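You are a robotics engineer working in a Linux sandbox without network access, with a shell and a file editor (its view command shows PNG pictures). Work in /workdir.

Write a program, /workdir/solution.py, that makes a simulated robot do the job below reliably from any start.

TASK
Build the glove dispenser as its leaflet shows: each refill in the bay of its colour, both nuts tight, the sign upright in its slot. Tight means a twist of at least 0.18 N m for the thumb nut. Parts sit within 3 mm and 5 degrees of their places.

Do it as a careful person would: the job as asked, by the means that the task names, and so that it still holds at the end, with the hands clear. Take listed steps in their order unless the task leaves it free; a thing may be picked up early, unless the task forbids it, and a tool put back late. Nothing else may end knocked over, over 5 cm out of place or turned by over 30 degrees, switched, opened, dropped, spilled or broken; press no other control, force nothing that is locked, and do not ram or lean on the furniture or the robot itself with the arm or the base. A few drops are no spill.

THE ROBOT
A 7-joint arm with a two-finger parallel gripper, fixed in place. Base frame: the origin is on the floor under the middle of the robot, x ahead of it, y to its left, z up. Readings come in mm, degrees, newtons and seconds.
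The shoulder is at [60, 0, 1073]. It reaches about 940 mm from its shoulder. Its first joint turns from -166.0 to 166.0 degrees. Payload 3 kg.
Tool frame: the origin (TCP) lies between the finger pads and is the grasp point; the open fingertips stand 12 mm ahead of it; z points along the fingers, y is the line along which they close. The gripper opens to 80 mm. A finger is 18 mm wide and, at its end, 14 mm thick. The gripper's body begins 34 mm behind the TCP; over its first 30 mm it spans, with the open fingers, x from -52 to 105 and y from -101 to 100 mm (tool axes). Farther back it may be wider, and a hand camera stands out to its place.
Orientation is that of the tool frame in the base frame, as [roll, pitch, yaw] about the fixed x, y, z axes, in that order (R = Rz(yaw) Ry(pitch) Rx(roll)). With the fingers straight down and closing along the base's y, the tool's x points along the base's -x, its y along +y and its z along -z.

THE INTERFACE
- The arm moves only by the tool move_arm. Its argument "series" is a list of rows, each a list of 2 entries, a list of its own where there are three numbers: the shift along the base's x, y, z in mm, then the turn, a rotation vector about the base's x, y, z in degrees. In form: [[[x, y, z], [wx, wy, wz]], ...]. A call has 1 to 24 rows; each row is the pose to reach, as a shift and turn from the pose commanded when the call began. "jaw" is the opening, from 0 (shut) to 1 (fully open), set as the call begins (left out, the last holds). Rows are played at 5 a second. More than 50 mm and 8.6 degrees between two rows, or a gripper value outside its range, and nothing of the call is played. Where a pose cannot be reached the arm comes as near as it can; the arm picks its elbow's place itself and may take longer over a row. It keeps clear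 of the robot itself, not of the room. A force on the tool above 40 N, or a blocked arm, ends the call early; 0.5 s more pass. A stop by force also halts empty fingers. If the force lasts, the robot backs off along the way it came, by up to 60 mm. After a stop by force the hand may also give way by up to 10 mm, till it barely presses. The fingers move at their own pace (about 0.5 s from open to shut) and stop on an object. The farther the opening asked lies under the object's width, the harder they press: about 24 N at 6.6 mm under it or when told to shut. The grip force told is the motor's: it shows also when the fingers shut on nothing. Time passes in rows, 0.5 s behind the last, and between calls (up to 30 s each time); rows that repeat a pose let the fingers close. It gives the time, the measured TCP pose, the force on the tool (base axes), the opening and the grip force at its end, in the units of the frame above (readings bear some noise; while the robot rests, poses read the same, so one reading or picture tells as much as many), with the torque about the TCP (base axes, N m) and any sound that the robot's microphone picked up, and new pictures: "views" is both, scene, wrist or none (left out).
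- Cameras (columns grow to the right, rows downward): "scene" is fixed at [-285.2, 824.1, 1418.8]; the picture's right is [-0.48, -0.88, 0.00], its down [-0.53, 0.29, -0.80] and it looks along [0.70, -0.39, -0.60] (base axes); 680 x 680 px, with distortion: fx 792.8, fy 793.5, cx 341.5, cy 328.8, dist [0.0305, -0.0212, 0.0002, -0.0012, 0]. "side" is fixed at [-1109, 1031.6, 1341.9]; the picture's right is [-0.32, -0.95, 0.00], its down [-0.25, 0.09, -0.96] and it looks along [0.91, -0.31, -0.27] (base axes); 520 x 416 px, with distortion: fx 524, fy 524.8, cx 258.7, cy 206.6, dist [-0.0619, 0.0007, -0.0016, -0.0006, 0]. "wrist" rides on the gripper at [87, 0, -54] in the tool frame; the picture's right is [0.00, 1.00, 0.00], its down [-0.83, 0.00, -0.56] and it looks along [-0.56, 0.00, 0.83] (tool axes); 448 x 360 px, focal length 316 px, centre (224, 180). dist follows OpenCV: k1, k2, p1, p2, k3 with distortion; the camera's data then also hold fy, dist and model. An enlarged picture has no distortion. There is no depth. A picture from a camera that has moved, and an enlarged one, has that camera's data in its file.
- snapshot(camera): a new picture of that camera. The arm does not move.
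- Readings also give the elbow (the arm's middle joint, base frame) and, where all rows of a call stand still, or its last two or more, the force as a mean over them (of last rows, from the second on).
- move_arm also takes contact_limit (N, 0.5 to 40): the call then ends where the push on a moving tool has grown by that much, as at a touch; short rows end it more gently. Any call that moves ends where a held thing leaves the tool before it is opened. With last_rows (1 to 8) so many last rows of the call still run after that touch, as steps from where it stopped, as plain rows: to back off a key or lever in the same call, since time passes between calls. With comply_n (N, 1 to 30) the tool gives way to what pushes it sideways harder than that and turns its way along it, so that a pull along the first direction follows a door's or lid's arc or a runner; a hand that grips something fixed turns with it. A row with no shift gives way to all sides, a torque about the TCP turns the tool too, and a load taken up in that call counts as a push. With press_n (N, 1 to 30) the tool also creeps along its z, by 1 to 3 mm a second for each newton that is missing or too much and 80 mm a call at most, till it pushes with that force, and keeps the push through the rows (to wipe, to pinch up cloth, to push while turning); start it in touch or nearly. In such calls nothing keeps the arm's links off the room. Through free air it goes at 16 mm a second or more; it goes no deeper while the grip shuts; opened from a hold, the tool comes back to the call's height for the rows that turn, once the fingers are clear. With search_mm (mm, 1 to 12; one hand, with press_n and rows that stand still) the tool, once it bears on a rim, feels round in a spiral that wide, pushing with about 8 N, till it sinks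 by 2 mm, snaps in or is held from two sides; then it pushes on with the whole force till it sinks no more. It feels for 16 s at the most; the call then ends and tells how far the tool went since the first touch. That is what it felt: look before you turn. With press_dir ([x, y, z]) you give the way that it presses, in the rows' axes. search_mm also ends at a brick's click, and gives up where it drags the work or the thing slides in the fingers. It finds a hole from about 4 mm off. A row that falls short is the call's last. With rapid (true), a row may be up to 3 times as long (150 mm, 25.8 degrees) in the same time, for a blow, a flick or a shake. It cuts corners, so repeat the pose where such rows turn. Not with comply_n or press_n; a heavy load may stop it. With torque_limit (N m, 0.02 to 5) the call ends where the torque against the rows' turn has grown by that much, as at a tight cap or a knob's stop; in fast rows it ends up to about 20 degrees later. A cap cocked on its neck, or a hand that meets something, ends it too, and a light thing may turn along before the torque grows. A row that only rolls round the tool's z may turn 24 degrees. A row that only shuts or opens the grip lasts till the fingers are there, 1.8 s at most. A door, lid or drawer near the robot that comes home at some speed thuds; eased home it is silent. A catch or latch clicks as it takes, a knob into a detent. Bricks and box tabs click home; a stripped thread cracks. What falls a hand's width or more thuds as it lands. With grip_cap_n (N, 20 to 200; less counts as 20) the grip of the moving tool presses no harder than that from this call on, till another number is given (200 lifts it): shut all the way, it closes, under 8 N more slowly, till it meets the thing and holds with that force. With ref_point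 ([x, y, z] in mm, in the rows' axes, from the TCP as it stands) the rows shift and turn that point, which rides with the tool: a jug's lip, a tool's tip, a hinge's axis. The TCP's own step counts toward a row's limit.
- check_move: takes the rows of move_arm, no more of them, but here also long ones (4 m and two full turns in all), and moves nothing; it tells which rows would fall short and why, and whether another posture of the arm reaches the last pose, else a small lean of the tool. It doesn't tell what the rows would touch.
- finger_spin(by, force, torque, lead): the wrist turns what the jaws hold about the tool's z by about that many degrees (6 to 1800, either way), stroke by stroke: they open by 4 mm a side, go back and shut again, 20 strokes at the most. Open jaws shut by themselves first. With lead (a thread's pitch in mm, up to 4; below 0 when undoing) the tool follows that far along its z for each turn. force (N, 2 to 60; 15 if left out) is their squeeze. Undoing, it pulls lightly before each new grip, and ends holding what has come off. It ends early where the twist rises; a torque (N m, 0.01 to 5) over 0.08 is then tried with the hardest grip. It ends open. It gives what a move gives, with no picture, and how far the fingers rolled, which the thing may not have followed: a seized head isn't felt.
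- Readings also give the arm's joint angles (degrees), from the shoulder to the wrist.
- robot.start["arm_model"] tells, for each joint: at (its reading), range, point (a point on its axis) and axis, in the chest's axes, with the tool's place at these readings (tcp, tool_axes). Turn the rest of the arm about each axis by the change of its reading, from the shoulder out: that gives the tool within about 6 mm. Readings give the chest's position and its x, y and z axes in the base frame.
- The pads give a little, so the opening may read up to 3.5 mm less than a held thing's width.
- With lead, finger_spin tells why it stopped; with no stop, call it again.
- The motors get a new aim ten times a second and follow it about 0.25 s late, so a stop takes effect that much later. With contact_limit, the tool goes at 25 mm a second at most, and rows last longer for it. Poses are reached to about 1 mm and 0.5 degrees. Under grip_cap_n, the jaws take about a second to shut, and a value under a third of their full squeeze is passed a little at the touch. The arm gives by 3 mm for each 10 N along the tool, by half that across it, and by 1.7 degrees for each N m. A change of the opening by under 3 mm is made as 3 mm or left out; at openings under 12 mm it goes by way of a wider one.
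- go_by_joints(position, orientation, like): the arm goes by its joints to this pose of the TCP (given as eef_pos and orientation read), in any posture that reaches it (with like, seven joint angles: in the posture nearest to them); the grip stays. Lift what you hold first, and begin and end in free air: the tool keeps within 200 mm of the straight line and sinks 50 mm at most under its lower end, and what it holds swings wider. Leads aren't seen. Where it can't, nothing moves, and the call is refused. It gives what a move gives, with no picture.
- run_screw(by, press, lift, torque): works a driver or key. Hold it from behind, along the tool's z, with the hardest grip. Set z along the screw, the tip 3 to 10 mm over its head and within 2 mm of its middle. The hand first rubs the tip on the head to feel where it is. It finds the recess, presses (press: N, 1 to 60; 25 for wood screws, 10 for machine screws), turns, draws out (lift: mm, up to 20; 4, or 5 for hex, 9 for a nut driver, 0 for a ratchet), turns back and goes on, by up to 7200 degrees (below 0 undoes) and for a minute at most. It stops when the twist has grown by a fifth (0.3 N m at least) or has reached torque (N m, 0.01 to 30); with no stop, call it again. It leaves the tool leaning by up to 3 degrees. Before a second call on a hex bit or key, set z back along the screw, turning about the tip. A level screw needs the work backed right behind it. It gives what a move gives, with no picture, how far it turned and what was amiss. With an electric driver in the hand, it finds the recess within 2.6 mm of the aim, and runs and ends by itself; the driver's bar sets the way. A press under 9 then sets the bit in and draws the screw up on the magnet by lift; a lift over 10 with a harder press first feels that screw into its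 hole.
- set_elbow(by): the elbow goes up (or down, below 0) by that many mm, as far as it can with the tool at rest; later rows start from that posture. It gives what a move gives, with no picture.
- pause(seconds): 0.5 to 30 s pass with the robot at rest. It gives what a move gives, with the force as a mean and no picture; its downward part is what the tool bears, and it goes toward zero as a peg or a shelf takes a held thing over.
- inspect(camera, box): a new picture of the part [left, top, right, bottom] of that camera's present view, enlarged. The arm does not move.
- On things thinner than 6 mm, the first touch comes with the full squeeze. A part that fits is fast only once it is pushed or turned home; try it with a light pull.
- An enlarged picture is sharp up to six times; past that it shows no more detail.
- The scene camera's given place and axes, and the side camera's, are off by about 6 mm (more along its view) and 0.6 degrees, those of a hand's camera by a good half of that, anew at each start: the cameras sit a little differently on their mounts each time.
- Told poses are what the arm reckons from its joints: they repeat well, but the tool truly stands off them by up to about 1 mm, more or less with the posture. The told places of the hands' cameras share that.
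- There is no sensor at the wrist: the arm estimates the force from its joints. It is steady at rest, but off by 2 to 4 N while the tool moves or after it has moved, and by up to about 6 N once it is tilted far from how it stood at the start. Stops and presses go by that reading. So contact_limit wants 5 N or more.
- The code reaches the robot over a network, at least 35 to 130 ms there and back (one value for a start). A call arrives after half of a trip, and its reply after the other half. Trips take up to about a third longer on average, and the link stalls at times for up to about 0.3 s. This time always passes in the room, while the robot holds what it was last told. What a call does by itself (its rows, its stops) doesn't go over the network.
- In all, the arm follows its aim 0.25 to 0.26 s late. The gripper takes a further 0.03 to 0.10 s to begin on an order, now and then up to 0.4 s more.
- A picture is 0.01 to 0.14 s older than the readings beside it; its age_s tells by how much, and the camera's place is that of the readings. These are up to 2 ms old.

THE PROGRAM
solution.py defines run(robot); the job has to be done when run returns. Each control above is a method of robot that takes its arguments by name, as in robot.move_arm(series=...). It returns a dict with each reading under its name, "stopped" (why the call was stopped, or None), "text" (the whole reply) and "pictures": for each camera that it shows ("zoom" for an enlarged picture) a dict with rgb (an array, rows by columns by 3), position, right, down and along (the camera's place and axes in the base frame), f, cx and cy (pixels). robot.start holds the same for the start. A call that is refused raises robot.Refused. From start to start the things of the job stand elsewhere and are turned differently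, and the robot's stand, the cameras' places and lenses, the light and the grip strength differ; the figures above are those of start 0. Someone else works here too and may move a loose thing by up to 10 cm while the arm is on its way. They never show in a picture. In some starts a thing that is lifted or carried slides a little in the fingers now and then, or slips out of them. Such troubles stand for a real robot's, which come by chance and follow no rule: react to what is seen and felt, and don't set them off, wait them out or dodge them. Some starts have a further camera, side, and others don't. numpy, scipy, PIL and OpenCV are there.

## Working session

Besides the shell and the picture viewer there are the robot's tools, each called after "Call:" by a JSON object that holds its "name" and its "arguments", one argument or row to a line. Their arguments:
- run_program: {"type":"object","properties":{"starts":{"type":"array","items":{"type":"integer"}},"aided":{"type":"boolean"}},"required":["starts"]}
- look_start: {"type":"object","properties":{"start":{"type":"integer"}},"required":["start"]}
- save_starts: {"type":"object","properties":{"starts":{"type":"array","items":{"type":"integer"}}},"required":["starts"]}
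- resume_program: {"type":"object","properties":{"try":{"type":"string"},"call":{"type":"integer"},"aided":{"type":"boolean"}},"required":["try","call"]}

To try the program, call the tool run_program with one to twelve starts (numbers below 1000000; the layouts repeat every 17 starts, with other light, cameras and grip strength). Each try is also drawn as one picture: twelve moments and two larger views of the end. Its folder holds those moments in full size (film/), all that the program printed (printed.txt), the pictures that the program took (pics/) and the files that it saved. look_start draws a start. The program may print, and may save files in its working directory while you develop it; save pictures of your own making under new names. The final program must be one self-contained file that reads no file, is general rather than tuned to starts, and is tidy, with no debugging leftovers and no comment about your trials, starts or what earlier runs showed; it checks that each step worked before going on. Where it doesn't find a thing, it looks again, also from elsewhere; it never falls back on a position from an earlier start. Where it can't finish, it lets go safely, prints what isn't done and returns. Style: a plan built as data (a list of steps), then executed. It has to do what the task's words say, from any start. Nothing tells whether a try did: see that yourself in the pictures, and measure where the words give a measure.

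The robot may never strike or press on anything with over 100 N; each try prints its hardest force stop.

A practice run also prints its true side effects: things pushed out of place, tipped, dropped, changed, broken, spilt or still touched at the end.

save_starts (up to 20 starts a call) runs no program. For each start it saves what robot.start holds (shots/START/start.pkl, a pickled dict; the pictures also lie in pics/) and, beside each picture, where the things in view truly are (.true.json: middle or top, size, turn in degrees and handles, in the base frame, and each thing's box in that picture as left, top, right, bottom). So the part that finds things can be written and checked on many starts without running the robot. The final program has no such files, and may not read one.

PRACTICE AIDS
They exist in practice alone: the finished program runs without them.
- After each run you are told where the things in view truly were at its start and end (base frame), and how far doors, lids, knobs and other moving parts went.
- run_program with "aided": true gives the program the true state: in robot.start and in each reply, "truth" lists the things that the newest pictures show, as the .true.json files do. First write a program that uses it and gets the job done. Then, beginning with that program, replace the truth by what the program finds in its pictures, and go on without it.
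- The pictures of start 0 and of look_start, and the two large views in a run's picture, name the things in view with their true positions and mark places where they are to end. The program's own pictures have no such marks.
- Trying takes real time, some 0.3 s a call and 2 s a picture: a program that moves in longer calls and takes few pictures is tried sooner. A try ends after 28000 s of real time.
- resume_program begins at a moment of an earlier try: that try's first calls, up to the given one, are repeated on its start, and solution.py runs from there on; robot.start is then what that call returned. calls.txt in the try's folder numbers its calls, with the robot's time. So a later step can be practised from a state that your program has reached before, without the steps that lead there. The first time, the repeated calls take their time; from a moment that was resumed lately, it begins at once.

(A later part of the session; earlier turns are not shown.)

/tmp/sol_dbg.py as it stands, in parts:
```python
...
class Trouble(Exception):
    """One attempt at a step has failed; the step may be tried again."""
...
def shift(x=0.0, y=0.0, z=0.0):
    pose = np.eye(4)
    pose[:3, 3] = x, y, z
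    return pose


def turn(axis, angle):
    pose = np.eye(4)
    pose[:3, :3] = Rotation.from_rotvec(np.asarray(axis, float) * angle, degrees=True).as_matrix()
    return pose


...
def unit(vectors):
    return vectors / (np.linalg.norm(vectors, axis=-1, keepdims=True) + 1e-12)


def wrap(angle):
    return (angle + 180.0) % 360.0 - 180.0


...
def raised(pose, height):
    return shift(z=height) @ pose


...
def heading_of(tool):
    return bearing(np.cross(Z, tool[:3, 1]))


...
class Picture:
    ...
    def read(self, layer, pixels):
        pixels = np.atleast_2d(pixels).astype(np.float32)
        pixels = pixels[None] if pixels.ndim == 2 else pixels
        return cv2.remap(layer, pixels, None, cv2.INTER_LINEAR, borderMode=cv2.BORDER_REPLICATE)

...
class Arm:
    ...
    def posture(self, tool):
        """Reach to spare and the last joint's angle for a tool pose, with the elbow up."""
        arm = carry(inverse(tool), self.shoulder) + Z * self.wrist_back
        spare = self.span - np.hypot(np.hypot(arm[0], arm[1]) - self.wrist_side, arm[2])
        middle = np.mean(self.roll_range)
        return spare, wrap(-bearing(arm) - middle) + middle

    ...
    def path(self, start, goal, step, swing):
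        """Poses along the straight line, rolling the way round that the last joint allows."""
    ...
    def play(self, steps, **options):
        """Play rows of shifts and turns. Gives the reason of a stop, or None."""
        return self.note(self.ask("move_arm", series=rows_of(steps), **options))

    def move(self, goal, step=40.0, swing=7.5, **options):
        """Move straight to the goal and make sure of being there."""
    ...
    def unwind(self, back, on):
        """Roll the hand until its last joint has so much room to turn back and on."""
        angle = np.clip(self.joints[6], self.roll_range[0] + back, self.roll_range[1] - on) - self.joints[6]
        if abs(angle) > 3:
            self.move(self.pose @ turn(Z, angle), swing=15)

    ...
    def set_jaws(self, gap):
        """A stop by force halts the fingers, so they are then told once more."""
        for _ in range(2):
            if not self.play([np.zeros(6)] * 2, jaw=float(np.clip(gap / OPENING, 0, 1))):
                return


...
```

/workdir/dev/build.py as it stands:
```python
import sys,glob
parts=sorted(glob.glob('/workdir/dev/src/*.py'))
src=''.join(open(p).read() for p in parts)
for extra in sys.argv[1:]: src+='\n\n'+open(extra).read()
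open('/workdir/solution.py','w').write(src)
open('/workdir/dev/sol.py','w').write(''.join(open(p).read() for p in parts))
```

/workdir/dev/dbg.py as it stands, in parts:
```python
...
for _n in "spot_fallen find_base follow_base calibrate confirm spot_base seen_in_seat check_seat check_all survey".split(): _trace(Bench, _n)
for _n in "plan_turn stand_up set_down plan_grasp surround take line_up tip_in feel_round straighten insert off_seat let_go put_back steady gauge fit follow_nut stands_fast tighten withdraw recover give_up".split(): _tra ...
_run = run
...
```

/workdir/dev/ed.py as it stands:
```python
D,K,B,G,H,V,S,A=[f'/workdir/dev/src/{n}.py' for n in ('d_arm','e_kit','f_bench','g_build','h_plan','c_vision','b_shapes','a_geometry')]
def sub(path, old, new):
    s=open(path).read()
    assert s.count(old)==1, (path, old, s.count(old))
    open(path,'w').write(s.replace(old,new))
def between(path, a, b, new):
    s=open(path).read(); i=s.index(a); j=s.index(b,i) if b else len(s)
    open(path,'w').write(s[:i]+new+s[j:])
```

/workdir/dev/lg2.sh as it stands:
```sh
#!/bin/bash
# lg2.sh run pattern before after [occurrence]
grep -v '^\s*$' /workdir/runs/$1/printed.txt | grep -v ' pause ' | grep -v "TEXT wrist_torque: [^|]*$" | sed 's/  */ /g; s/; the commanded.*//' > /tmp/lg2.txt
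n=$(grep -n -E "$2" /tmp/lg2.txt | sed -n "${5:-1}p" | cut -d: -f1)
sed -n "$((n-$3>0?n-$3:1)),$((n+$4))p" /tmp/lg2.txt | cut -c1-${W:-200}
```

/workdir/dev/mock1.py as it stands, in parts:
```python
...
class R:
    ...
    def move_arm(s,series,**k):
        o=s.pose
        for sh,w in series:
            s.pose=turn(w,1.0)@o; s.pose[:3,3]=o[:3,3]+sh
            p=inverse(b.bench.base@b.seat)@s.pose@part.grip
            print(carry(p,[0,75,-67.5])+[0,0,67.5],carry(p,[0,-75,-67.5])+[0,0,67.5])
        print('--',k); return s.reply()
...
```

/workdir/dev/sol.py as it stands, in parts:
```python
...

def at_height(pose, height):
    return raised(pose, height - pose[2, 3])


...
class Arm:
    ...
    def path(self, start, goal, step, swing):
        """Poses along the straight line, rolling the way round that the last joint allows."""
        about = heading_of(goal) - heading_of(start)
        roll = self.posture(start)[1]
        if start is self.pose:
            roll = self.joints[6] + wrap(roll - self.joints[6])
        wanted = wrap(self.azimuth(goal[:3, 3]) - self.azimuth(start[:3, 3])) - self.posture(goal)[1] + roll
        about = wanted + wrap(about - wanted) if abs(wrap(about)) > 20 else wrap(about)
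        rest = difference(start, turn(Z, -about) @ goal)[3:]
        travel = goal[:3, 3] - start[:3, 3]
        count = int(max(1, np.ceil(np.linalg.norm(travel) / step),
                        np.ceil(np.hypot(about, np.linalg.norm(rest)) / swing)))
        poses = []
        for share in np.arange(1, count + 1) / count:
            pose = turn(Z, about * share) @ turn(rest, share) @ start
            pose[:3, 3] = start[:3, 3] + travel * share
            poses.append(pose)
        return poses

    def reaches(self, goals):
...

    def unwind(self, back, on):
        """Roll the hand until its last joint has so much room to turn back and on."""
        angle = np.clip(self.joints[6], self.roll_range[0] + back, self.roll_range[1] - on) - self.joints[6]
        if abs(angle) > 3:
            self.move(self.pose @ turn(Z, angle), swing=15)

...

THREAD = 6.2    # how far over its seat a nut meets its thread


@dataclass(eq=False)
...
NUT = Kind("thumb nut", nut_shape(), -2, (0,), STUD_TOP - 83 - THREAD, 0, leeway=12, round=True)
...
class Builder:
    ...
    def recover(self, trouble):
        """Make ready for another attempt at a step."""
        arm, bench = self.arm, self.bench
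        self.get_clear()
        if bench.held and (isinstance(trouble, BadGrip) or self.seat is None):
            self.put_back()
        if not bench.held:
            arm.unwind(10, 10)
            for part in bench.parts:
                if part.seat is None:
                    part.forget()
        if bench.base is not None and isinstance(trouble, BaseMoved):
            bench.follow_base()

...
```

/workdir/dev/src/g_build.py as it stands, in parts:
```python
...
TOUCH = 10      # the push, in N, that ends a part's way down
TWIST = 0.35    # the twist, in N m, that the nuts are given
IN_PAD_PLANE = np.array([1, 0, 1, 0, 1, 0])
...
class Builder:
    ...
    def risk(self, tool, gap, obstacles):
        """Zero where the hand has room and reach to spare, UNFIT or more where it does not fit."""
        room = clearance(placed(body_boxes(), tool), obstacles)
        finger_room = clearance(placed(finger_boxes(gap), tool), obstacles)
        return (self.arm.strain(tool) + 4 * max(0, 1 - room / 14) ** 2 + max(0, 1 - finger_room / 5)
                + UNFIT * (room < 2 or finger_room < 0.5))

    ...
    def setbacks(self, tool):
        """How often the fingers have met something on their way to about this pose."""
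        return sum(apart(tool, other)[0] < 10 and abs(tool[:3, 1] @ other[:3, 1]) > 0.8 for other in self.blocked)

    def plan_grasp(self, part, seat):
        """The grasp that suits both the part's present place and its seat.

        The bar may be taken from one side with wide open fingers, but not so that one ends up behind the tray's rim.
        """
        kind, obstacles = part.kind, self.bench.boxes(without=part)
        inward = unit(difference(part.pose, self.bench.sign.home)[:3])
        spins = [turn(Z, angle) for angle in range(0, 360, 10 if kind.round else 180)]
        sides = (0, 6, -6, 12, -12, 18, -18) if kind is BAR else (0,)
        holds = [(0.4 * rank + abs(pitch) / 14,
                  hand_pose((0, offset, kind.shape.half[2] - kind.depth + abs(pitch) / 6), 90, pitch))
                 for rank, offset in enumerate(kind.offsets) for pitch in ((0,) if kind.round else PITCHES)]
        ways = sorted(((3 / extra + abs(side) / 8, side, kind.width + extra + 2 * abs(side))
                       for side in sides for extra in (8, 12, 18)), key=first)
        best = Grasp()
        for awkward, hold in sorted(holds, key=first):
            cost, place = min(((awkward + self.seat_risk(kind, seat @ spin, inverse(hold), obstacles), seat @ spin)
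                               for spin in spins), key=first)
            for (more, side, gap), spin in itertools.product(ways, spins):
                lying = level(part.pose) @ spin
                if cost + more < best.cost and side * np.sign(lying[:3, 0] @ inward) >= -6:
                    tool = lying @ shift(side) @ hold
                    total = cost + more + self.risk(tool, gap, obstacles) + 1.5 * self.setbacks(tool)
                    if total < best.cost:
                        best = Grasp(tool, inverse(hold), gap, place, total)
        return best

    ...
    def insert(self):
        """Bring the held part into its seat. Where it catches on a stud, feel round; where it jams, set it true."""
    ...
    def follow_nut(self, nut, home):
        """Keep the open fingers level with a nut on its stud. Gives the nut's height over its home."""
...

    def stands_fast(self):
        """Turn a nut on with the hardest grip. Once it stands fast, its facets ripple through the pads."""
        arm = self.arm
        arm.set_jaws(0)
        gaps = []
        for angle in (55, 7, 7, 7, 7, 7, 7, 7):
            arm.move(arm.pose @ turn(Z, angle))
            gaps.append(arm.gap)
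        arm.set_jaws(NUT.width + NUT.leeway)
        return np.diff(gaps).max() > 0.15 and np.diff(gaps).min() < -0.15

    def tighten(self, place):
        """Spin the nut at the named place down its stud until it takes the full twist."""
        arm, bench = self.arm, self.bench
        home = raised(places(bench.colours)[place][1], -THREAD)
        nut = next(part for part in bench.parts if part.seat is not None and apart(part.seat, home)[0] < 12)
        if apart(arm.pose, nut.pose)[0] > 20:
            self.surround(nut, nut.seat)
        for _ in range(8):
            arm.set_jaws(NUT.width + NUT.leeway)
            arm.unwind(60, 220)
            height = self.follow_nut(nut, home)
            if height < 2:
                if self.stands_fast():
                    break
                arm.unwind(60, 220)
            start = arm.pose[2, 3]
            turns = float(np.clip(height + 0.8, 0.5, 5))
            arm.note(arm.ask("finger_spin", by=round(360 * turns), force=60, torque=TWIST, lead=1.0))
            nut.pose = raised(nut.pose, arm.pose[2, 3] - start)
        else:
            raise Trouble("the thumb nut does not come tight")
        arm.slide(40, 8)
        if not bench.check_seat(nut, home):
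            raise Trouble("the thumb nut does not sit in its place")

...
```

```bash
cd /workdir && for r in 025_start20 025_start11; do W=230 dev/lg2.sh $r '^> tighten' 3 14; done; sed -n 1,5p runs/025_start20/calls.txt | cut -c1-200
```

```text
> let_go
 #343 t403 move_a 2 [[0.0, 0.0, 0.0], [0.0, 0.0, 0.0]] {'jaw': 0.3} -> [347.7, 458.6, 836.3] F[-0.3, -0.8, 0.6] g25.2/22.1 q7 75.2 ez 1337 
 #344 t404 move_a 2 [[0.0, 0.0, 0.0], [0.0, 0.0, 0.0]] {'jaw': 0.47} -> [347.6, 458.5, 836.2] F[-0.6, -0.6, 0.1] g38.4/0.1 q7 75.2 ez 1337 
> tighten left thumb nut
 #345 t405 move_a 2 [[0.0, 0.0, 0.0], [0.0, 0.0, 0.0]] {'jaw': 0.47} -> [347.7, 458.6, 836.3] F[-0.6, -0.6, 0.1] g38.4/0.0 q7 75.2 ez 1337 
 #346 t407 move_a 9 [[0.0, 0.0, 0.0], [-0.7, 0.4, 106.2]] -> [347.7, 458.7, 836.5] F[0.7, -0.8, 0.9] g38.4/0.1 q7 -21.0 ez 1333 
> follow_nut thumb nut
 FIT71 see_loose x1 sup 0.89 col 1.00 seen 1.00 moved [ 1.3 0.56 0.01 -0.21 0.17 -0. ] at [348.06 459.73 827.93] yaw 74.90 pics [348, 349]
 #350 t410 move_a 2 [[0.0, 0.0, 0.7], [-0.0, 0.3, -0.0]] -> [347.6, 458.8, 837.7] F[0.2, 0.0, -0.3] g38.4/0.1 q7 -21.5 ez 1333 
 HEIGHT follow_nut 6.207784033162966
 TRUE thumb nut [348.0, 457.0, 825.0] -5.0 0
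 #351 t476 finger {'by': 1800, 'force': 60, 'torque': 0.35, 'lead': 1.0} -> [348.0, 457.3, 834.7] F[0.5, -0.1, -0.8] g38.6/0.0 q7 118.4 ez 1327 
 TEXT mean force: [0.26, -0.28, -0.33] | wrist_torque: [-0.21, -0.03, 0.06] | fingers rolled: 1070.0 | strokes: 7
 #352 t477 move_a 2 [[0.0, 0.0, 0.0], [0.0, 0.0, 0.0]] {'jaw': 0.47} -> [348.0, 457.3, 834.8] F[0.5, 0.0, -0.9] g38.6/0.1 q7 118.4 ez 1327 
 #353 t480 move_a 11 [[0.0, 0.0, 0.0], [0.2, -1.3, 149.4]] -> [348.7, 456.9, 834.9] F[-0.6, 0.0, 0.6] g38.6/0.1 q7 -17.1 ez 1337 
> follow_nut thumb nut
 FIT72 see_loose x1 sup 0.89 col 1.00 seen 1.00 moved [-0.84 -0.28 -0.13 0.15 0.03 0. ] at [348.11 458.84 824.8 ] yaw 74.90 pics [355, 356]
 #357 t482 move_a 2 [[0.0, 0.0, -0.5], [-0.8, 0.1, 0.0]] -> [348.7, 457.2, 833.6] F[-0.8, -2.3, 1.3] g38.6/0.0 q7 -16.4 ez 1335 
> let_go
 #338 t442 move_a 2 [[0.0, 0.0, 0.0], [0.0, 0.0, 0.0]] {'jaw': 0.3} -> [277.4, 673.2, 837.0] F[0.1, -0.7, 1.3] g24.8/22.6 q7 -140.1 ez 1235 
 #339 t443 move_a 2 [[0.0, 0.0, 0.0], [0.0, 0.0, 0.0]] {'jaw': 0.47} -> [277.3, 673.2, 837.0] F[0.2, -1.0, 1.3] g37.7/0.1 q7 -140.1 ez 1235 
> tighten left thumb nut
 #340 t444 move_a 2 [[0.0, 0.0, 0.0], [0.0, 0.0, 0.0]] {'jaw': 0.47} -> [277.3, 673.2, 837.0] F[0.2, -0.9, 1.4] g37.7/0.1 q7 -140.1 ez 1235 
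 #341 t446 move_a 7 [[0.0, 0.0, 0.0], [0.2, 0.2, -81.1]] -> [277.8, 673.1, 836.6] F[0.4, -1.5, 0.0] g37.7/0.1 q7 -67.0 ez 1241 
> follow_nut thumb nut
 FIT71 see_loose x1 sup 0.90 col 1.00 seen 1.00 moved [-0.04 -0.56 -0.02 0.01 -0.1 0. ] at [275.96 671.66 827.7 ] yaw -47.55 pics [344, 345]
 #346 t450 move_a 2 [[0.0, 0.0, 0.5], [-0.1, -0.0, -0.0]] -> [278.0, 672.9, 838.0] F[0.1, -1.4, -0.9] g37.7/0.1 q7 -67.1 ez 1242 
 HEIGHT follow_nut 6.175089512171894
 TRUE thumb nut [278.0, 674.0, 825.0] -161.0 0
 #347 t516 finger {'by': 1800, 'force': 60, 'torque': 0.35, 'lead': 1.0} -> [277.7, 673.8, 833.5] F[-0.2, -0.2, -0.2] g39.2/0.0 q7 117.4 ez 1236 
 TEXT mean force: [-0.18, -0.18, -0.37] | wrist_torque: [0.0, -0.01, 0.07] | fingers rolled: 1090.0 | strokes: 7
 #348 t517 move_a 2 [[0.0, 0.0, 0.0], [0.0, 0.0, 0.0]] {'jaw': 0.47} -> [277.7, 673.8, 833.5] F[-0.1, -0.1, -0.3] g39.2/0.0 q7 117.4 ez 1236 
 #349 t520 move_a 11 [[0.0, 0.0, 0.0], [-0.0, 2.4, 148.4]] -> [277.4, 673.5, 834.2] F[0.0, 0.1, -0.7] g39.2/0.0 q7 -16.8 ez 1230 
> follow_nut thumb nut
 FIT72 see_loose x1 sup 0.96 col 1.00 seen 1.00 moved [-0.21 1.07 1.44 -0.08 -0.01 0. ] at [276.6 672.54 824.64] yaw -47.55 pics [352, 353]
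 #354 t524 move_a 2 [[0.0, 0.0, -0.2], [1.1, -0.2, -0.0]] -> [277.3, 673.3, 833.3] F[-0.2, -0.1, 0.4] g39.2/0.0 q7 -16.6 ez 1232 
1 1.0 s move_arm
2 1.0 s snapshot
3 3.6 s move_arm
4 4.7 s pause
5 4.7 s snapshot
```

```bash
cd /workdir && cat > solution.py <<'E'
import numpy as np
def run(robot):
    def show(tag,r):
        t={x['name']:x for x in r.get('truth') or [] if 'centre' in x}
        nut=[x for x in r.get('truth') or [] if x['name']=='thumb nut' and x['centre'][2]>800]
        b=t.get('dispenser base')
        print(tag,'t%.0f'%r['time_s'],r['eef_pos'],r['contact_force'],r['wrist_torque'][2],r['finger_gap'],r['finger_force'],round(r['joint angles'][6]),b and (b['centre'][:2],b['yaw']),[(n['centre'][2],n['yaw']) for n in nut],(r['stopped'] or '')[:40])
    def roll(a,dz,jaw,step,**k):
        n=max(1,int(np.ceil(abs(a)/step)))
        rows=[[[0,0,0],[0,0,0]]]*2+[[[0,0,round(dz*i/n,2)],[0,0,round(-a*i/n,1)]] for i in list(range(1,n+1))+[n]]
        return robot.move_arm(series=rows,jaw=jaw,views="wrist",**k)
    r=roll(-190,0,.47,12); show('unw',r)
    for i in range(12):
        r=roll(200,-200/360,0,12,torque_limit=0.35); show('on ',r)
        stop=r['stopped']
        r=roll(-120-r['joint angles'][6],0,.47,15)
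        if stop: show('off',r); break
    for lim in (0.15,0.2,0.25,0.3,0.35,0.35,0.4,0.45,0.5,0.6):
        r=roll(60,0,0,4,torque_limit=lim); show('lim %.2f'%lim,r)
        r=roll(-120-r['joint angles'][6],0,.47,15); show('off',r)
E
```

```text
(no output)
```

Call:
{"name": "resume_program", "arguments": {
  "try": "runs/025_start20",
  "call": 344,
  "aided": true
}}

```text
start 20: the program ran to its end; ended at 573 s after 45 calls; force stops 0; side effects: none; picture: runs/030_start20/film.png
truly, at the start (base frame, mm): dispenser base middle [435.0, 538.0, 774.0], turned 65.0 degrees; side cheek middle [122.0, 624.0, 760.0], turned -43.0 degrees; side cheek middle [181.0, 569.0, 760.0], turned -43.0 degrees; blue glove refill middle [211.0, 755.0, 760.0], turned -43.0 degrees; green glove refill middle [259.0, 709.0, 760.0], turned -43.0 degrees; orange glove refill middle [307.0, 664.0, 760.0], turned -43.0 degrees; keeper bar middle [599.0, 355.0, 729.0], turned 39.0 degrees; gloves sign middle [708.0, 324.0, 791.0], turned 39.0 degrees; thumb nut middle [609.0, 249.0, 731.0], turned -51.0 degrees; thumb nut middle [562.0, 211.0, 731.0], turned -51.0 degrees; refill tray middle [205.0, 653.0, 725.0], turned -43.0 degrees
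truly, at the end (base frame, mm): dispenser base middle [434.0, 538.0, 774.0], turned 64.0 degrees; side cheek middle [388.0, 440.0, 768.0], turned -116.0 degrees; side cheek middle [482.0, 637.0, 768.0], turned -115.0 degrees; blue glove refill middle [409.0, 484.0, 768.0], turned 64.0 degrees; green glove refill middle [435.0, 538.0, 768.0], turned 64.0 degrees; orange glove refill middle [461.0, 592.0, 768.0], turned 64.0 degrees; keeper bar middle [395.0, 558.0, 810.0], turned 64.0 degrees; gloves sign middle [708.0, 324.0, 791.0], turned 39.0 degrees; thumb nut middle [608.0, 249.0, 731.0], turned -51.0 degrees; thumb nut middle [348.0, 459.0, 822.0], turned -38.0 degrees; refill tray middle [205.0, 653.0, 725.0], turned -43.0 degrees; dispenser fittings tray middle [630.0, 318.0, 729.0], turned -51.0 degrees
truly, parts that move: upper organiser drawer slides from 0 (shut) to 145 (open) mm: 0 at the start, 0 to 0 on the way, 0 at the end; lower organiser drawer slides from 0 (shut) to 145 (open) mm: 0 at the start, 0 to 0 on the way, 0 at the end
 65.0) [(822.0, -32.0)] 
lim 0.15 t518 [347.6, 458.5, 829.6] [-1.0, -1.5, 1.1] -0.18 25.0 21.9 -109 ([435.0, 538.0], 65.0) [(822.0, -32.0)] stopped in row 5: the torque grew by the
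off t520 [347.3, 458.7, 829.8] [0.4, -0.3, -0.7] -0.02 37.9 0.1 -119 ([435.0, 538.0], 65.0) [(822.0, -32.0)] 
lim 0.20 t522 [347.2, 458.5, 829.7] [0.1, -0.1, 0.3] -0.07 25.0 22.0 -110 ([435.0, 538.0], 65.0) [(822.0, -32.0)] stopped in row 5: the torque grew by the
off t523 [347.4, 458.7, 830.0] [-1.3, -0.5, 0.4] 0.03 37.9 0.0 -120 ([435.0, 538.0], 65.0) [(822.0, -32.0)] 
lim 0.25 t525 [347.6, 458.7, 830.3] [-0.4, 0.2, -0.1] -0.07 24.7 22.4 -110 ([435.0, 538.0], 65.0) [(822.0, -32.0)] stopped in row 6: the torque grew by the
off t527 [348.0, 458.7, 830.5] [-0.6, -1.5, -0.4] 0.16 37.7 0.0 -119 ([435.0, 538.0], 65.0) [(822.0, -32.0)] 
lim 0.30 t532 [348.3, 458.6, 830.3] [0.3, -0.8, 1.0] 0.24 25.2 22.2 -66 ([435.0, 538.0], 65.0) [(822.0, -36.0)] 
off t535 [348.0, 458.3, 830.0] [0.1, -0.2, -0.3] 0.18 37.2 0.1 -114 ([435.0, 538.0], 65.0) [(822.0, -36.0)] 
lim 0.35 t537 [347.6, 458.6, 830.1] [-0.1, -0.8, -0.2] 0.05 25.0 21.6 -102 ([435.0, 538.0], 65.0) [(822.0, -36.0)] stopped in row 6: the torque grew by the
off t539 [347.7, 458.5, 830.1] [0.1, -1.0, 0.4] -0.01 37.9 0.1 -118 ([435.0, 538.0], 65.0) [(822.0, -36.0)] 
lim 0.35 t542 [347.7, 458.6, 830.2] [0.3, 1.4, 0.1] -0.05 24.7 21.8 -104 ([435.0, 538.0], 65.0) [(822.0, -36.0)] stopped in row 7: the torque grew by the
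off t543 [347.6, 458.7, 830.2] [-0.1, -1.6, 0.8] 0.11 37.7 0.1 -118 ([435.0, 538.0], 65.0) [(822.0, -36.0)] 
lim 0.40 t549 [348.1, 458.5, 830.4] [-0.2, 1.8, -0.6] 0.29 25.2 22.0 -66 ([435.0, 538.0], 65.0) [(822.0, -36.0)] 
off t551 [347.7, 458.2, 830.6] [0.2, -1.0, -0.2] 0.03 37.2 0.1 -114 ([435.0, 538.0], 65.0) [(822.0, -36.0)] 
lim 0.45 t555 [346.9, 459.4, 830.4] [1.7, 0.7, 0.9] -0.04 24.7 22.0 -76 ([435.0, 538.0], 65.0) [(822.0, -37.0)] stopped in row 14: the torque grew by th
off t557 [346.9, 459.6, 830.8] [0.3, 0.1, -0.2] 0.08 37.9 0.1 -115 ([435.0, 538.0], 65.0) [(822.0, -37.0)] 
lim 0.50 t562 [347.2, 459.6, 830.9] [1.3, 2.8, -0.8] 0.15 25.2 22.0 -62 ([434.0, 538.0], 64.0) [(822.0, -38.0)] 
off t565 [347.1, 459.3, 830.7] [-0.1, -0.8, 0.1] 0.08 37.2 0.0 -113 ([434.0, 538.0], 64.0) [(822.0, -38.0)] 
lim 0.60 t571 [347.0, 459.7, 830.6] [-0.7, 2.0, 0.3] 0.18 25.2 21.7 -60 ([434.0, 538.0], 64.0) [(822.0, -38.0)] 
off t573 [346.8, 458.9, 830.4] [-0.4, -0.9, -0.2] 0.08 37.2 0.1 -113 ([434.0, 538.0], 64.0) [(822.0, -38.0)]
```

```bash
cd /workdir && cut -c1-190 runs/030_start20/printed.txt | head -18
```

```text
unw t408 [348.2, 458.7, 836.3] [0.1, -1.2, 0.4] 0.09 38.4 0.1 -97 ([435.0, 538.0], 65.0) [(828.0, -17.0)] 
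on  t413 [349.7, 458.1, 835.8] [5.3, -1.7, -0.2] 0.03 24.7 21.7 85 ([435.0, 538.0], 65.0) [(828.0, 142.0)] 
on  t422 [349.9, 458.2, 835.3] [4.9, -1.4, 0.5] 0.09 25.0 21.8 81 ([435.0, 538.0], 65.0) [(827.0, -59.0)] 
on  t432 [350.0, 457.8, 834.5] [3.2, -0.7, 0.1] 0.11 25.2 22.4 81 ([435.0, 538.0], 65.0) [(827.0, 100.0)] 
on  t442 [349.1, 458.1, 834.4] [4.8, -0.1, 0.2] 0.07 24.7 22.4 80 ([435.0, 538.0], 65.0) [(826.0, -96.0)] 
on  t451 [349.0, 458.8, 833.7] [4.0, 0.3, -0.6] 0.13 25.0 21.7 80 ([435.0, 538.0], 65.0) [(826.0, 63.0)] 
on  t460 [349.2, 458.4, 833.1] [5.2, -1.2, 0.1] 0.07 25.2 22.1 80 ([435.0, 538.0], 65.0) [(825.0, -137.0)] 
on  t470 [349.1, 458.6, 832.4] [5.0, 2.0, -0.4] 0.14 24.7 21.7 80 ([435.0, 538.0], 65.0) [(825.0, 23.0)] 
on  t479 [349.1, 458.6, 831.6] [2.9, 0.2, 1.4] 0.0 25.0 22.2 80 ([435.0, 538.0], 65.0) [(824.0, -178.0)] 
on  t488 [348.8, 458.3, 831.1] [2.0, -2.4, -0.6] 0.11 25.2 21.9 80 ([435.0, 538.0], 65.0) [(823.0, -18.0)] 
on  t499 [349.4, 458.1, 830.7] [4.9, -2.0, -0.5] 0.06 25.0 22.3 80 ([435.0, 538.0], 65.0) [(823.0, 143.0)] 
on  t508 [347.5, 458.7, 829.9] [0.0, -1.8, 0.0] 0.27 24.7 22.4 79 ([435.0, 538.0], 65.0) [(822.0, -31.0)] 
on  t514 [348.3, 458.5, 829.5] [-0.4, -0.6, 0.4] 0.05 25.2 22.3 -80 ([435.0, 538.0], 65.0) [(822.0, -32.0)] stopped in row 5: the torque grew by the
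off t516 [348.3, 459.0, 829.6] [-0.5, -0.3, 1.5] 0.13 37.9 0.0 -115 ([435.0, 538.0], 65.0) [(822.0, -32.0)] 
lim 0.15 t518 [347.6, 458.5, 829.6] [-1.0, -1.5, 1.1] -0.18 25.0 21.9 -109 ([435.0, 538.0], 65.0) [(822.0, -32.0)] stopped in row 5: the torque grew by the
off t520 [347.3, 458.7, 829.8] [0.4, -0.3, -0.7] -0.02 37.9 0.1 -119 ([435.0, 538.0], 65.0) [(822.0, -32.0)] 
lim 0.20 t522 [347.2, 458.5, 829.7] [0.1, -0.1, 0.3] -0.07 25.0 22.0 -110 ([435.0, 538.0], 65.0) [(822.0, -32.0)] stopped in row 5: the torque grew by the
off t523 [347.4, 458.7, 830.0] [-1.3, -0.5, 0.4] 0.03 37.9 0.0 -120 ([435.0, 538.0], 65.0) [(822.0, -32.0)] 
```

```bash
cd /workdir && cp -r dev/src dev/src_028 && python - <<'E'
import sys; sys.path.insert(0,'dev')
from ed import *
sub(D,'''        """Poses along the straight line, rolling the way round that the last joint allows."""''',
'''        """Poses along the straight line, rolling the way round that the last joint allows, and kept within reach."""''')
sub(D,'''        poses = []
        for share in np.arange(1, count + 1) / count:
            pose = turn(Z, about * share) @ turn(rest, share) @ start
            pose[:3, 3] = start[:3, 3] + travel * share
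            poses.append(pose)
        return poses
''','''        poses, spare = [], min(self.posture(start)[0], self.posture(goal)[0], 15)
        for share in np.arange(1, count + 1) / count:
            pose = turn(Z, about * share) @ turn(rest, share) @ start
            pose[:3, 3] = start[:3, 3] + travel * share
            inward = unit((self.shoulder - pose[:3, 3]) * [1, 1, 0])
            poses.append(shift(*inward * 1.1 * max(0, spare - self.posture(pose)[0])) @ pose)
        return poses
''')
sub(G,'''                    total = cost + more + self.risk(tool, gap, obstacles) + 1.5 * self.setbacks(tool)
''','''                    roll = abs(wrap(heading_of(tool) - heading_of(self.arm.pose)))
                    total = cost + more + self.risk(tool, gap, obstacles) + 1.5 * self.setbacks(tool) + roll / 450
''')
sub(G,'''TWIST = 0.35    # the twist, in N m, that the nuts are given''','''TWIST = 0.27    # the twist, in N m, that ends a nut's way down its thread''')
sub(K,'''THREAD = 6.2    # how far over its seat a nut meets its thread
''','''THREAD = 6.2    # how far over its seat a nut meets its thread
LEAD = 1.0      # how far a nut goes in one turn
''')
sub(G,'''    def stands_fast(self):''','''    def run_down(self, nut, distance):
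        """Turn a nut on in strokes of half a turn, so far down its thread or until its twist rises."""
        arm, start = self.arm, self.arm.pose[2, 3]
        stroke = [np.r_[-Z * LEAD / 2, -Z * 180] * row / 15 for row in (*range(1, 16), 15)]
        for _ in range(int(np.ceil(2 * distance / LEAD))):
            arm.unwind(60, 220)
            arm.set_jaws(0)
            stop = arm.play(stroke, torque_limit=TWIST)
            arm.set_jaws(NUT.width + NUT.leeway)
            if stop:
                break
        nut.pose = raised(nut.pose, arm.pose[2, 3] - start)

    def stands_fast(self):''')
between(G,'''        for _ in range(8):
            arm.set_jaws(NUT.width + NUT.leeway)''','''        else:
            raise Trouble("the thumb nut does not come tight")''','''        arm.set_jaws(NUT.width + NUT.leeway)
        for _ in range(10):
            arm.unwind(60, 220)
            height = self.follow_nut(nut, home)
            if height < 2 and self.stands_fast():
                break
            self.run_down(nut, np.clip(height + 1, 0.5, 4))
''')
E
sed -i 's/follow_nut stands_fast tighten/follow_nut run_down stands_fast tighten/' dev/dbg.py
python dev/build.py dev/dbg.py && python -c "import solution" && sed -n '/def follow_nut/,/# the other steps/p' dev/src/g_build.py; cat dev/gp.py | head -50
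```

```text
    def follow_nut(self, nut, home):
        """Keep the open fingers level with a nut on its stud. Gives the nut's height over its home."""
        arm, bench = self.arm, self.bench
        bench.see_loose(nut)
        point = carry(nut.pose, -NUT.foot - Z * NUT.depth)
        if np.linalg.norm((point - arm.pose[:3, 3])[:2]) < 3.5:
            point[:2] = arm.pose[:2, 3]
        tool = hand_pose(point, heading_of(arm.pose))
        arm.move(tool, step=5)
        arm.settle(tool, point)
        height = (inverse(bench.base @ home) @ nut.pose)[2, 3]
        nut.seat = raised(home, height)
        return height

    def run_down(self, nut, distance):
        """Turn a nut on in strokes of half a turn, so far down its thread or until its twist rises."""
        arm, start = self.arm, self.arm.pose[2, 3]
        stroke = [np.r_[-Z * LEAD / 2, -Z * 180] * row / 15 for row in (*range(1, 16), 15)]
        for _ in range(int(np.ceil(2 * distance / LEAD))):
            arm.unwind(60, 220)
            arm.set_jaws(0)
            stop = arm.play(stroke, torque_limit=TWIST)
            arm.set_jaws(NUT.width + NUT.leeway)
            if stop:
                break
        nut.pose = raised(nut.pose, arm.pose[2, 3] - start)

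    def stands_fast(self):
        """Turn a nut on with the hardest grip. Once it stands fast, its facets ripple through the pads."""
        arm = self.arm
        arm.set_jaws(0)
        gaps = []
        for angle in (55, 7, 7, 7, 7, 7, 7, 7):
            arm.move(arm.pose @ turn(Z, angle))
            gaps.append(arm.gap)
        arm.set_jaws(NUT.width + NUT.leeway)
        return np.diff(gaps).max() > 0.15 and np.diff(gaps).min() < -0.15

    def tighten(self, place):
        """Spin the nut at the named place down its stud until it takes the full twist."""
        arm, bench = self.arm, self.bench
        home = raised(places(bench.colours)[place][1], -THREAD)
        nut = next(part for part in bench.parts if part.seat is not None and apart(part.seat, home)[0] < 12)
        if apart(arm.pose, nut.pose)[0] > 20:
            self.surround(nut, nut.seat)
        arm.set_jaws(NUT.width + NUT.leeway)
        for _ in range(10):
            arm.unwind(60, 220)
            height = self.follow_nut(nut, home)
            if height < 2 and self.stands_fast():
                break
            self.run_down(nut, np.clip(height + 1, 0.5, 4))
        else:
            raise Trouble("the thumb nut does not come tight")
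        arm.slide(40, 8)
        if not bench.check_seat(nut, home):
            raise Trouble("the thumb nut does not sit in its place")

    # the other steps
from hist import *
import sol, time
RUNS={}
for d in sorted(glob.glob('/workdir/runs/02[2356]_start*')):
    RUNS[int(d.split('start')[1])%17]=d.split('/')[-1]
def plans(name):
    r=Run(name); k=min(k for k,s in r.states.items() if s['who']=='see_loose'); b=r.builder(k); be=b.bench
    out=[]
    for step in PLAN:
        if step.action!='fit': continue
        kind,seat=places(be.colours)[step.thing]
        loose=[p for p in be.parts if p.kind is kind and p.seat is None]
        g,p=min(((b.plan_grasp(p,seat),p) for p in loose),key=lambda e:e[0].cost)
        if g.tool is None: out.append(f'{step.thing[:7]} NONE'); be.book(p,seat); continue
        h=inverse(g.grip)
        out.append(f'{g.cost:.1f}/g{g.gap:.0f}/o{h[1,3]:.0f}/p{np.degrees(np.arccos(min(1,-g.tool[2,2]))):.0f}')
        be.book(p,g.seat if kind is not NUT else raised(g.seat,-THREAD))
    return out
if __name__=='__main__':
    for l in range(17): print(l,RUNS[l],' '.join(plans(RUNS[l])),flush=True)
```

```bash
cd /workdir && python - <<'E'
import sys; sys.path.insert(0,'dev')
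from ed import *
sub(A,'''def at_height(pose, height):''','''def spun(pose, angle):
    """A pose turned on the spot, clockwise as seen from above."""
    return shift(*pose[:3, 3]) @ turn(Z, -angle) @ shift(*-pose[:3, 3]) @ pose


def at_height(pose, height):''')
sub(D,'self.move(self.pose @ turn(Z, angle), swing=15)','self.move(spun(self.pose, angle), swing=15)')
sub(G,'arm.move(arm.pose @ turn(Z, angle))','arm.move(spun(arm.pose, angle))')
E
python dev/build.py dev/dbg.py && python -c "import solution" && grep -n "swing=15\|24 deg" dev/src/*.py; cd dev && timeout 550 python gp.py
```

```text
dev/src/d_arm.py:143:            self.move(spun(self.pose, angle), swing=15)
0 026_start34 0.2/g36/o0/p0 0.7/g36/o0/p7 2.1/g58/o14/p7 1.2/g52/o14/p0 0.7/g58/o-0/p0 3.4/g78/o42/p7 0.2/g44/o0/p0 1.8/g44/o0/p0 0.2/g22/o14/p0
1 025_start18 0.7/g36/o0/p7 0.7/g36/o0/p7 3.1/g52/o28/p20 1.5/g52/o0/p7 0.7/g58/o-0/p0 1.0/g42/o50/p0 1.6/g44/o0/p0 right t NONE 0.2/g22/o14/p0
2 025_start19 0.2/g36/o0/p0 0.7/g36/o0/p7 2.1/g52/o-0/p14 1.2/g52/o14/p0 0.7/g58/o-0/p0 2.3/g54/o50/p0 0.2/g44/o0/p0 2.1/g44/o0/p0 0.2/g22/o14/p0
3 025_start20 0.2/g36/o0/p0 0.3/g36/o0/p0 0.9/g52/o-0/p0 0.8/g52/o-0/p0 0.7/g58/o-0/p0 0.8/g42/o42/p0 0.2/g44/o0/p0 0.5/g44/o0/p0 0.2/g22/o14/p0
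4 025_start21 0.2/g36/o0/p0 0.2/g36/o0/p0 1.0/g52/o-0/p0 0.8/g52/o-0/p0 0.7/g58/o-0/p0 1.0/g42/o50/p0 0.2/g44/o0/p0 2.4/g44/o0/p0 0.2/g22/o14/p0
5 025_start22 0.6/g36/o0/p0 0.2/g36/o0/p0 1.2/g52/o-0/p0 0.8/g52/o-0/p0 0.7/g58/o-0/p0 0.6/g42/o42/p0 0.7/g44/o0/p0 0.3/g44/o0/p0 0.2/g22/o14/p0
6 026_start23 0.2/g36/o0/p0 0.7/g36/o0/p7 1.4/g52/o0/p7 0.8/g52/o-0/p0 1.5/g58/o28/p0 1.0/g42/o50/p0 0.2/g44/o0/p0 1.6/g44/o0/p0 0.2/g22/o14/p0
7 026_start24 0.7/g36/o0/p7 1.3/g36/o0/p7 1.8/g52/o14/p7 1.2/g52/o14/p0 0.7/g58/o-0/p0 1.0/g42/o50/p0 0.2/g44/o0/p0 2.4/g44/o0/p0 0.2/g22/o14/p0
8 026_start25 0.7/g36/o0/p7 0.7/g36/o0/p7 2.5/g52/o0/p20 1.9/g52/o-0/p14 1.2/g58/o0/p7 1.0/g42/o50/p0 0.2/g44/o0/p0 2.1/g44/o0/p0 0.2/g22/o14/p0
9 026_start26 0.2/g36/o0/p0 0.2/g36/o0/p0 1.0/g48/o-0/p0 0.8/g52/o-0/p0 1.5/g58/o14/p0 1.0/g42/o42/p7 0.2/g44/o0/p0 2.1/g44/o0/p0 0.2/g22/o14/p0
10 026_start27 0.2/g36/o0/p0 0.2/g36/o0/p0 0.8/g52/o-0/p0 1.0/g52/o-0/p0 0.7/g58/o-0/p0 1.0/g42/o50/p0 0.2/g44/o0/p0 1.8/g44/o0/p0 0.2/g22/o14/p0
11 026_start28 0.2/g36/o0/p0 0.2/g36/o0/p0 1.3/g52/o0/p7 0.9/g52/o-0/p0 0.7/g58/o-0/p0 2.2/g66/o42/p0 0.2/g44/o0/p0 0.3/g44/o0/p0 0.2/g22/o14/p0
12 026_start29 0.2/g36/o0/p0 0.2/g36/o0/p0 2.7/g52/o-0/p14 1.0/g48/o-0/p0 0.7/g58/o-0/p0 1.0/g42/o50/p0 0.2/g44/o0/p0 1.8/g44/o0/p0 0.2/g22/o14/p0
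13 026_start30 0.2/g36/o0/p0 0.7/g36/o0/p7 2.5/g52/o14/p14 1.5/g52/o0/p7 1.0/g58/o-0/p0 1.4/g42/o50/p0 0.2/g44/o0/p0 2.0/g44/o0/p0 0.2/g22/o14/p0
14 026_start31 0.2/g36/o0/p0 0.7/g36/o0/p7 1.8/g52/o14/p7 0.8/g52/o-0/p0 2.0/g58/o28/p0 1.1/g42/o42/p7 0.2/g44/o0/p0 3.1/g44/o0/p0 0.2/g22/o14/p0
15 026_start32 0.7/g36/o0/p7 0.7/g36/o0/p7 0.9/g52/o-0/p0 0.8/g52/o-0/p0 0.7/g58/o-0/p0 1.0/g42/o50/p0 0.2/g44/o0/p0 2.0/g44/o0/p0 0.2/g22/o14/p0
16 026_start33 0.4/g36/o0/p0 0.7/g36/o0/p7 1.8/g52/o0/p7 1.1/g52/o-0/p0 0.7/g58/o-0/p0 1.7/g42/o50/p0 0.2/g44/o0/p0 2.0/g44/o0/p0 1.3/g22/o14/p14
```

```bash
cd /workdir && python - <<'E'
import sys; sys.path.insert(0,'dev')
from ed import *
sub(D,'self.move(spun(self.pose, angle), swing=15)','self.move(spun(self.pose, angle), swing=8.2)')
sub(G,'''        stroke = [np.r_[-Z * LEAD / 2, -Z * 180] * row / 15 for row in (*range(1, 16), 15)]''','''        stroke = [np.r_[-Z * LEAD / 2, -Z * 180] * row / 22 for row in (*range(1, 23), 22)]''')
sub(G,'''            arm.unwind(10, 10)
''','')
sub(D,'''    def unwind(self, back, on):
        """Roll the hand until its last joint has so much room to turn back and on."""
        angle = np.clip(self.joints[6], self.roll_range[0] + back, self.roll_range[1] - on) - self.joints[6]
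''','''    def unwind(self):
        """Roll the hand until its last joint has ample room for half a turn clockwise."""
        angle = np.clip(self.joints[6], self.roll_range[0] + 60, self.roll_range[1] - 220) - self.joints[6]
''')
s=open(G).read().replace('arm.unwind(60, 220)','arm.unwind()'); open(G,'w').write(s)
E
python dev/build.py dev/dbg.py && python -c "import solution"
```

```text
(no output)
```

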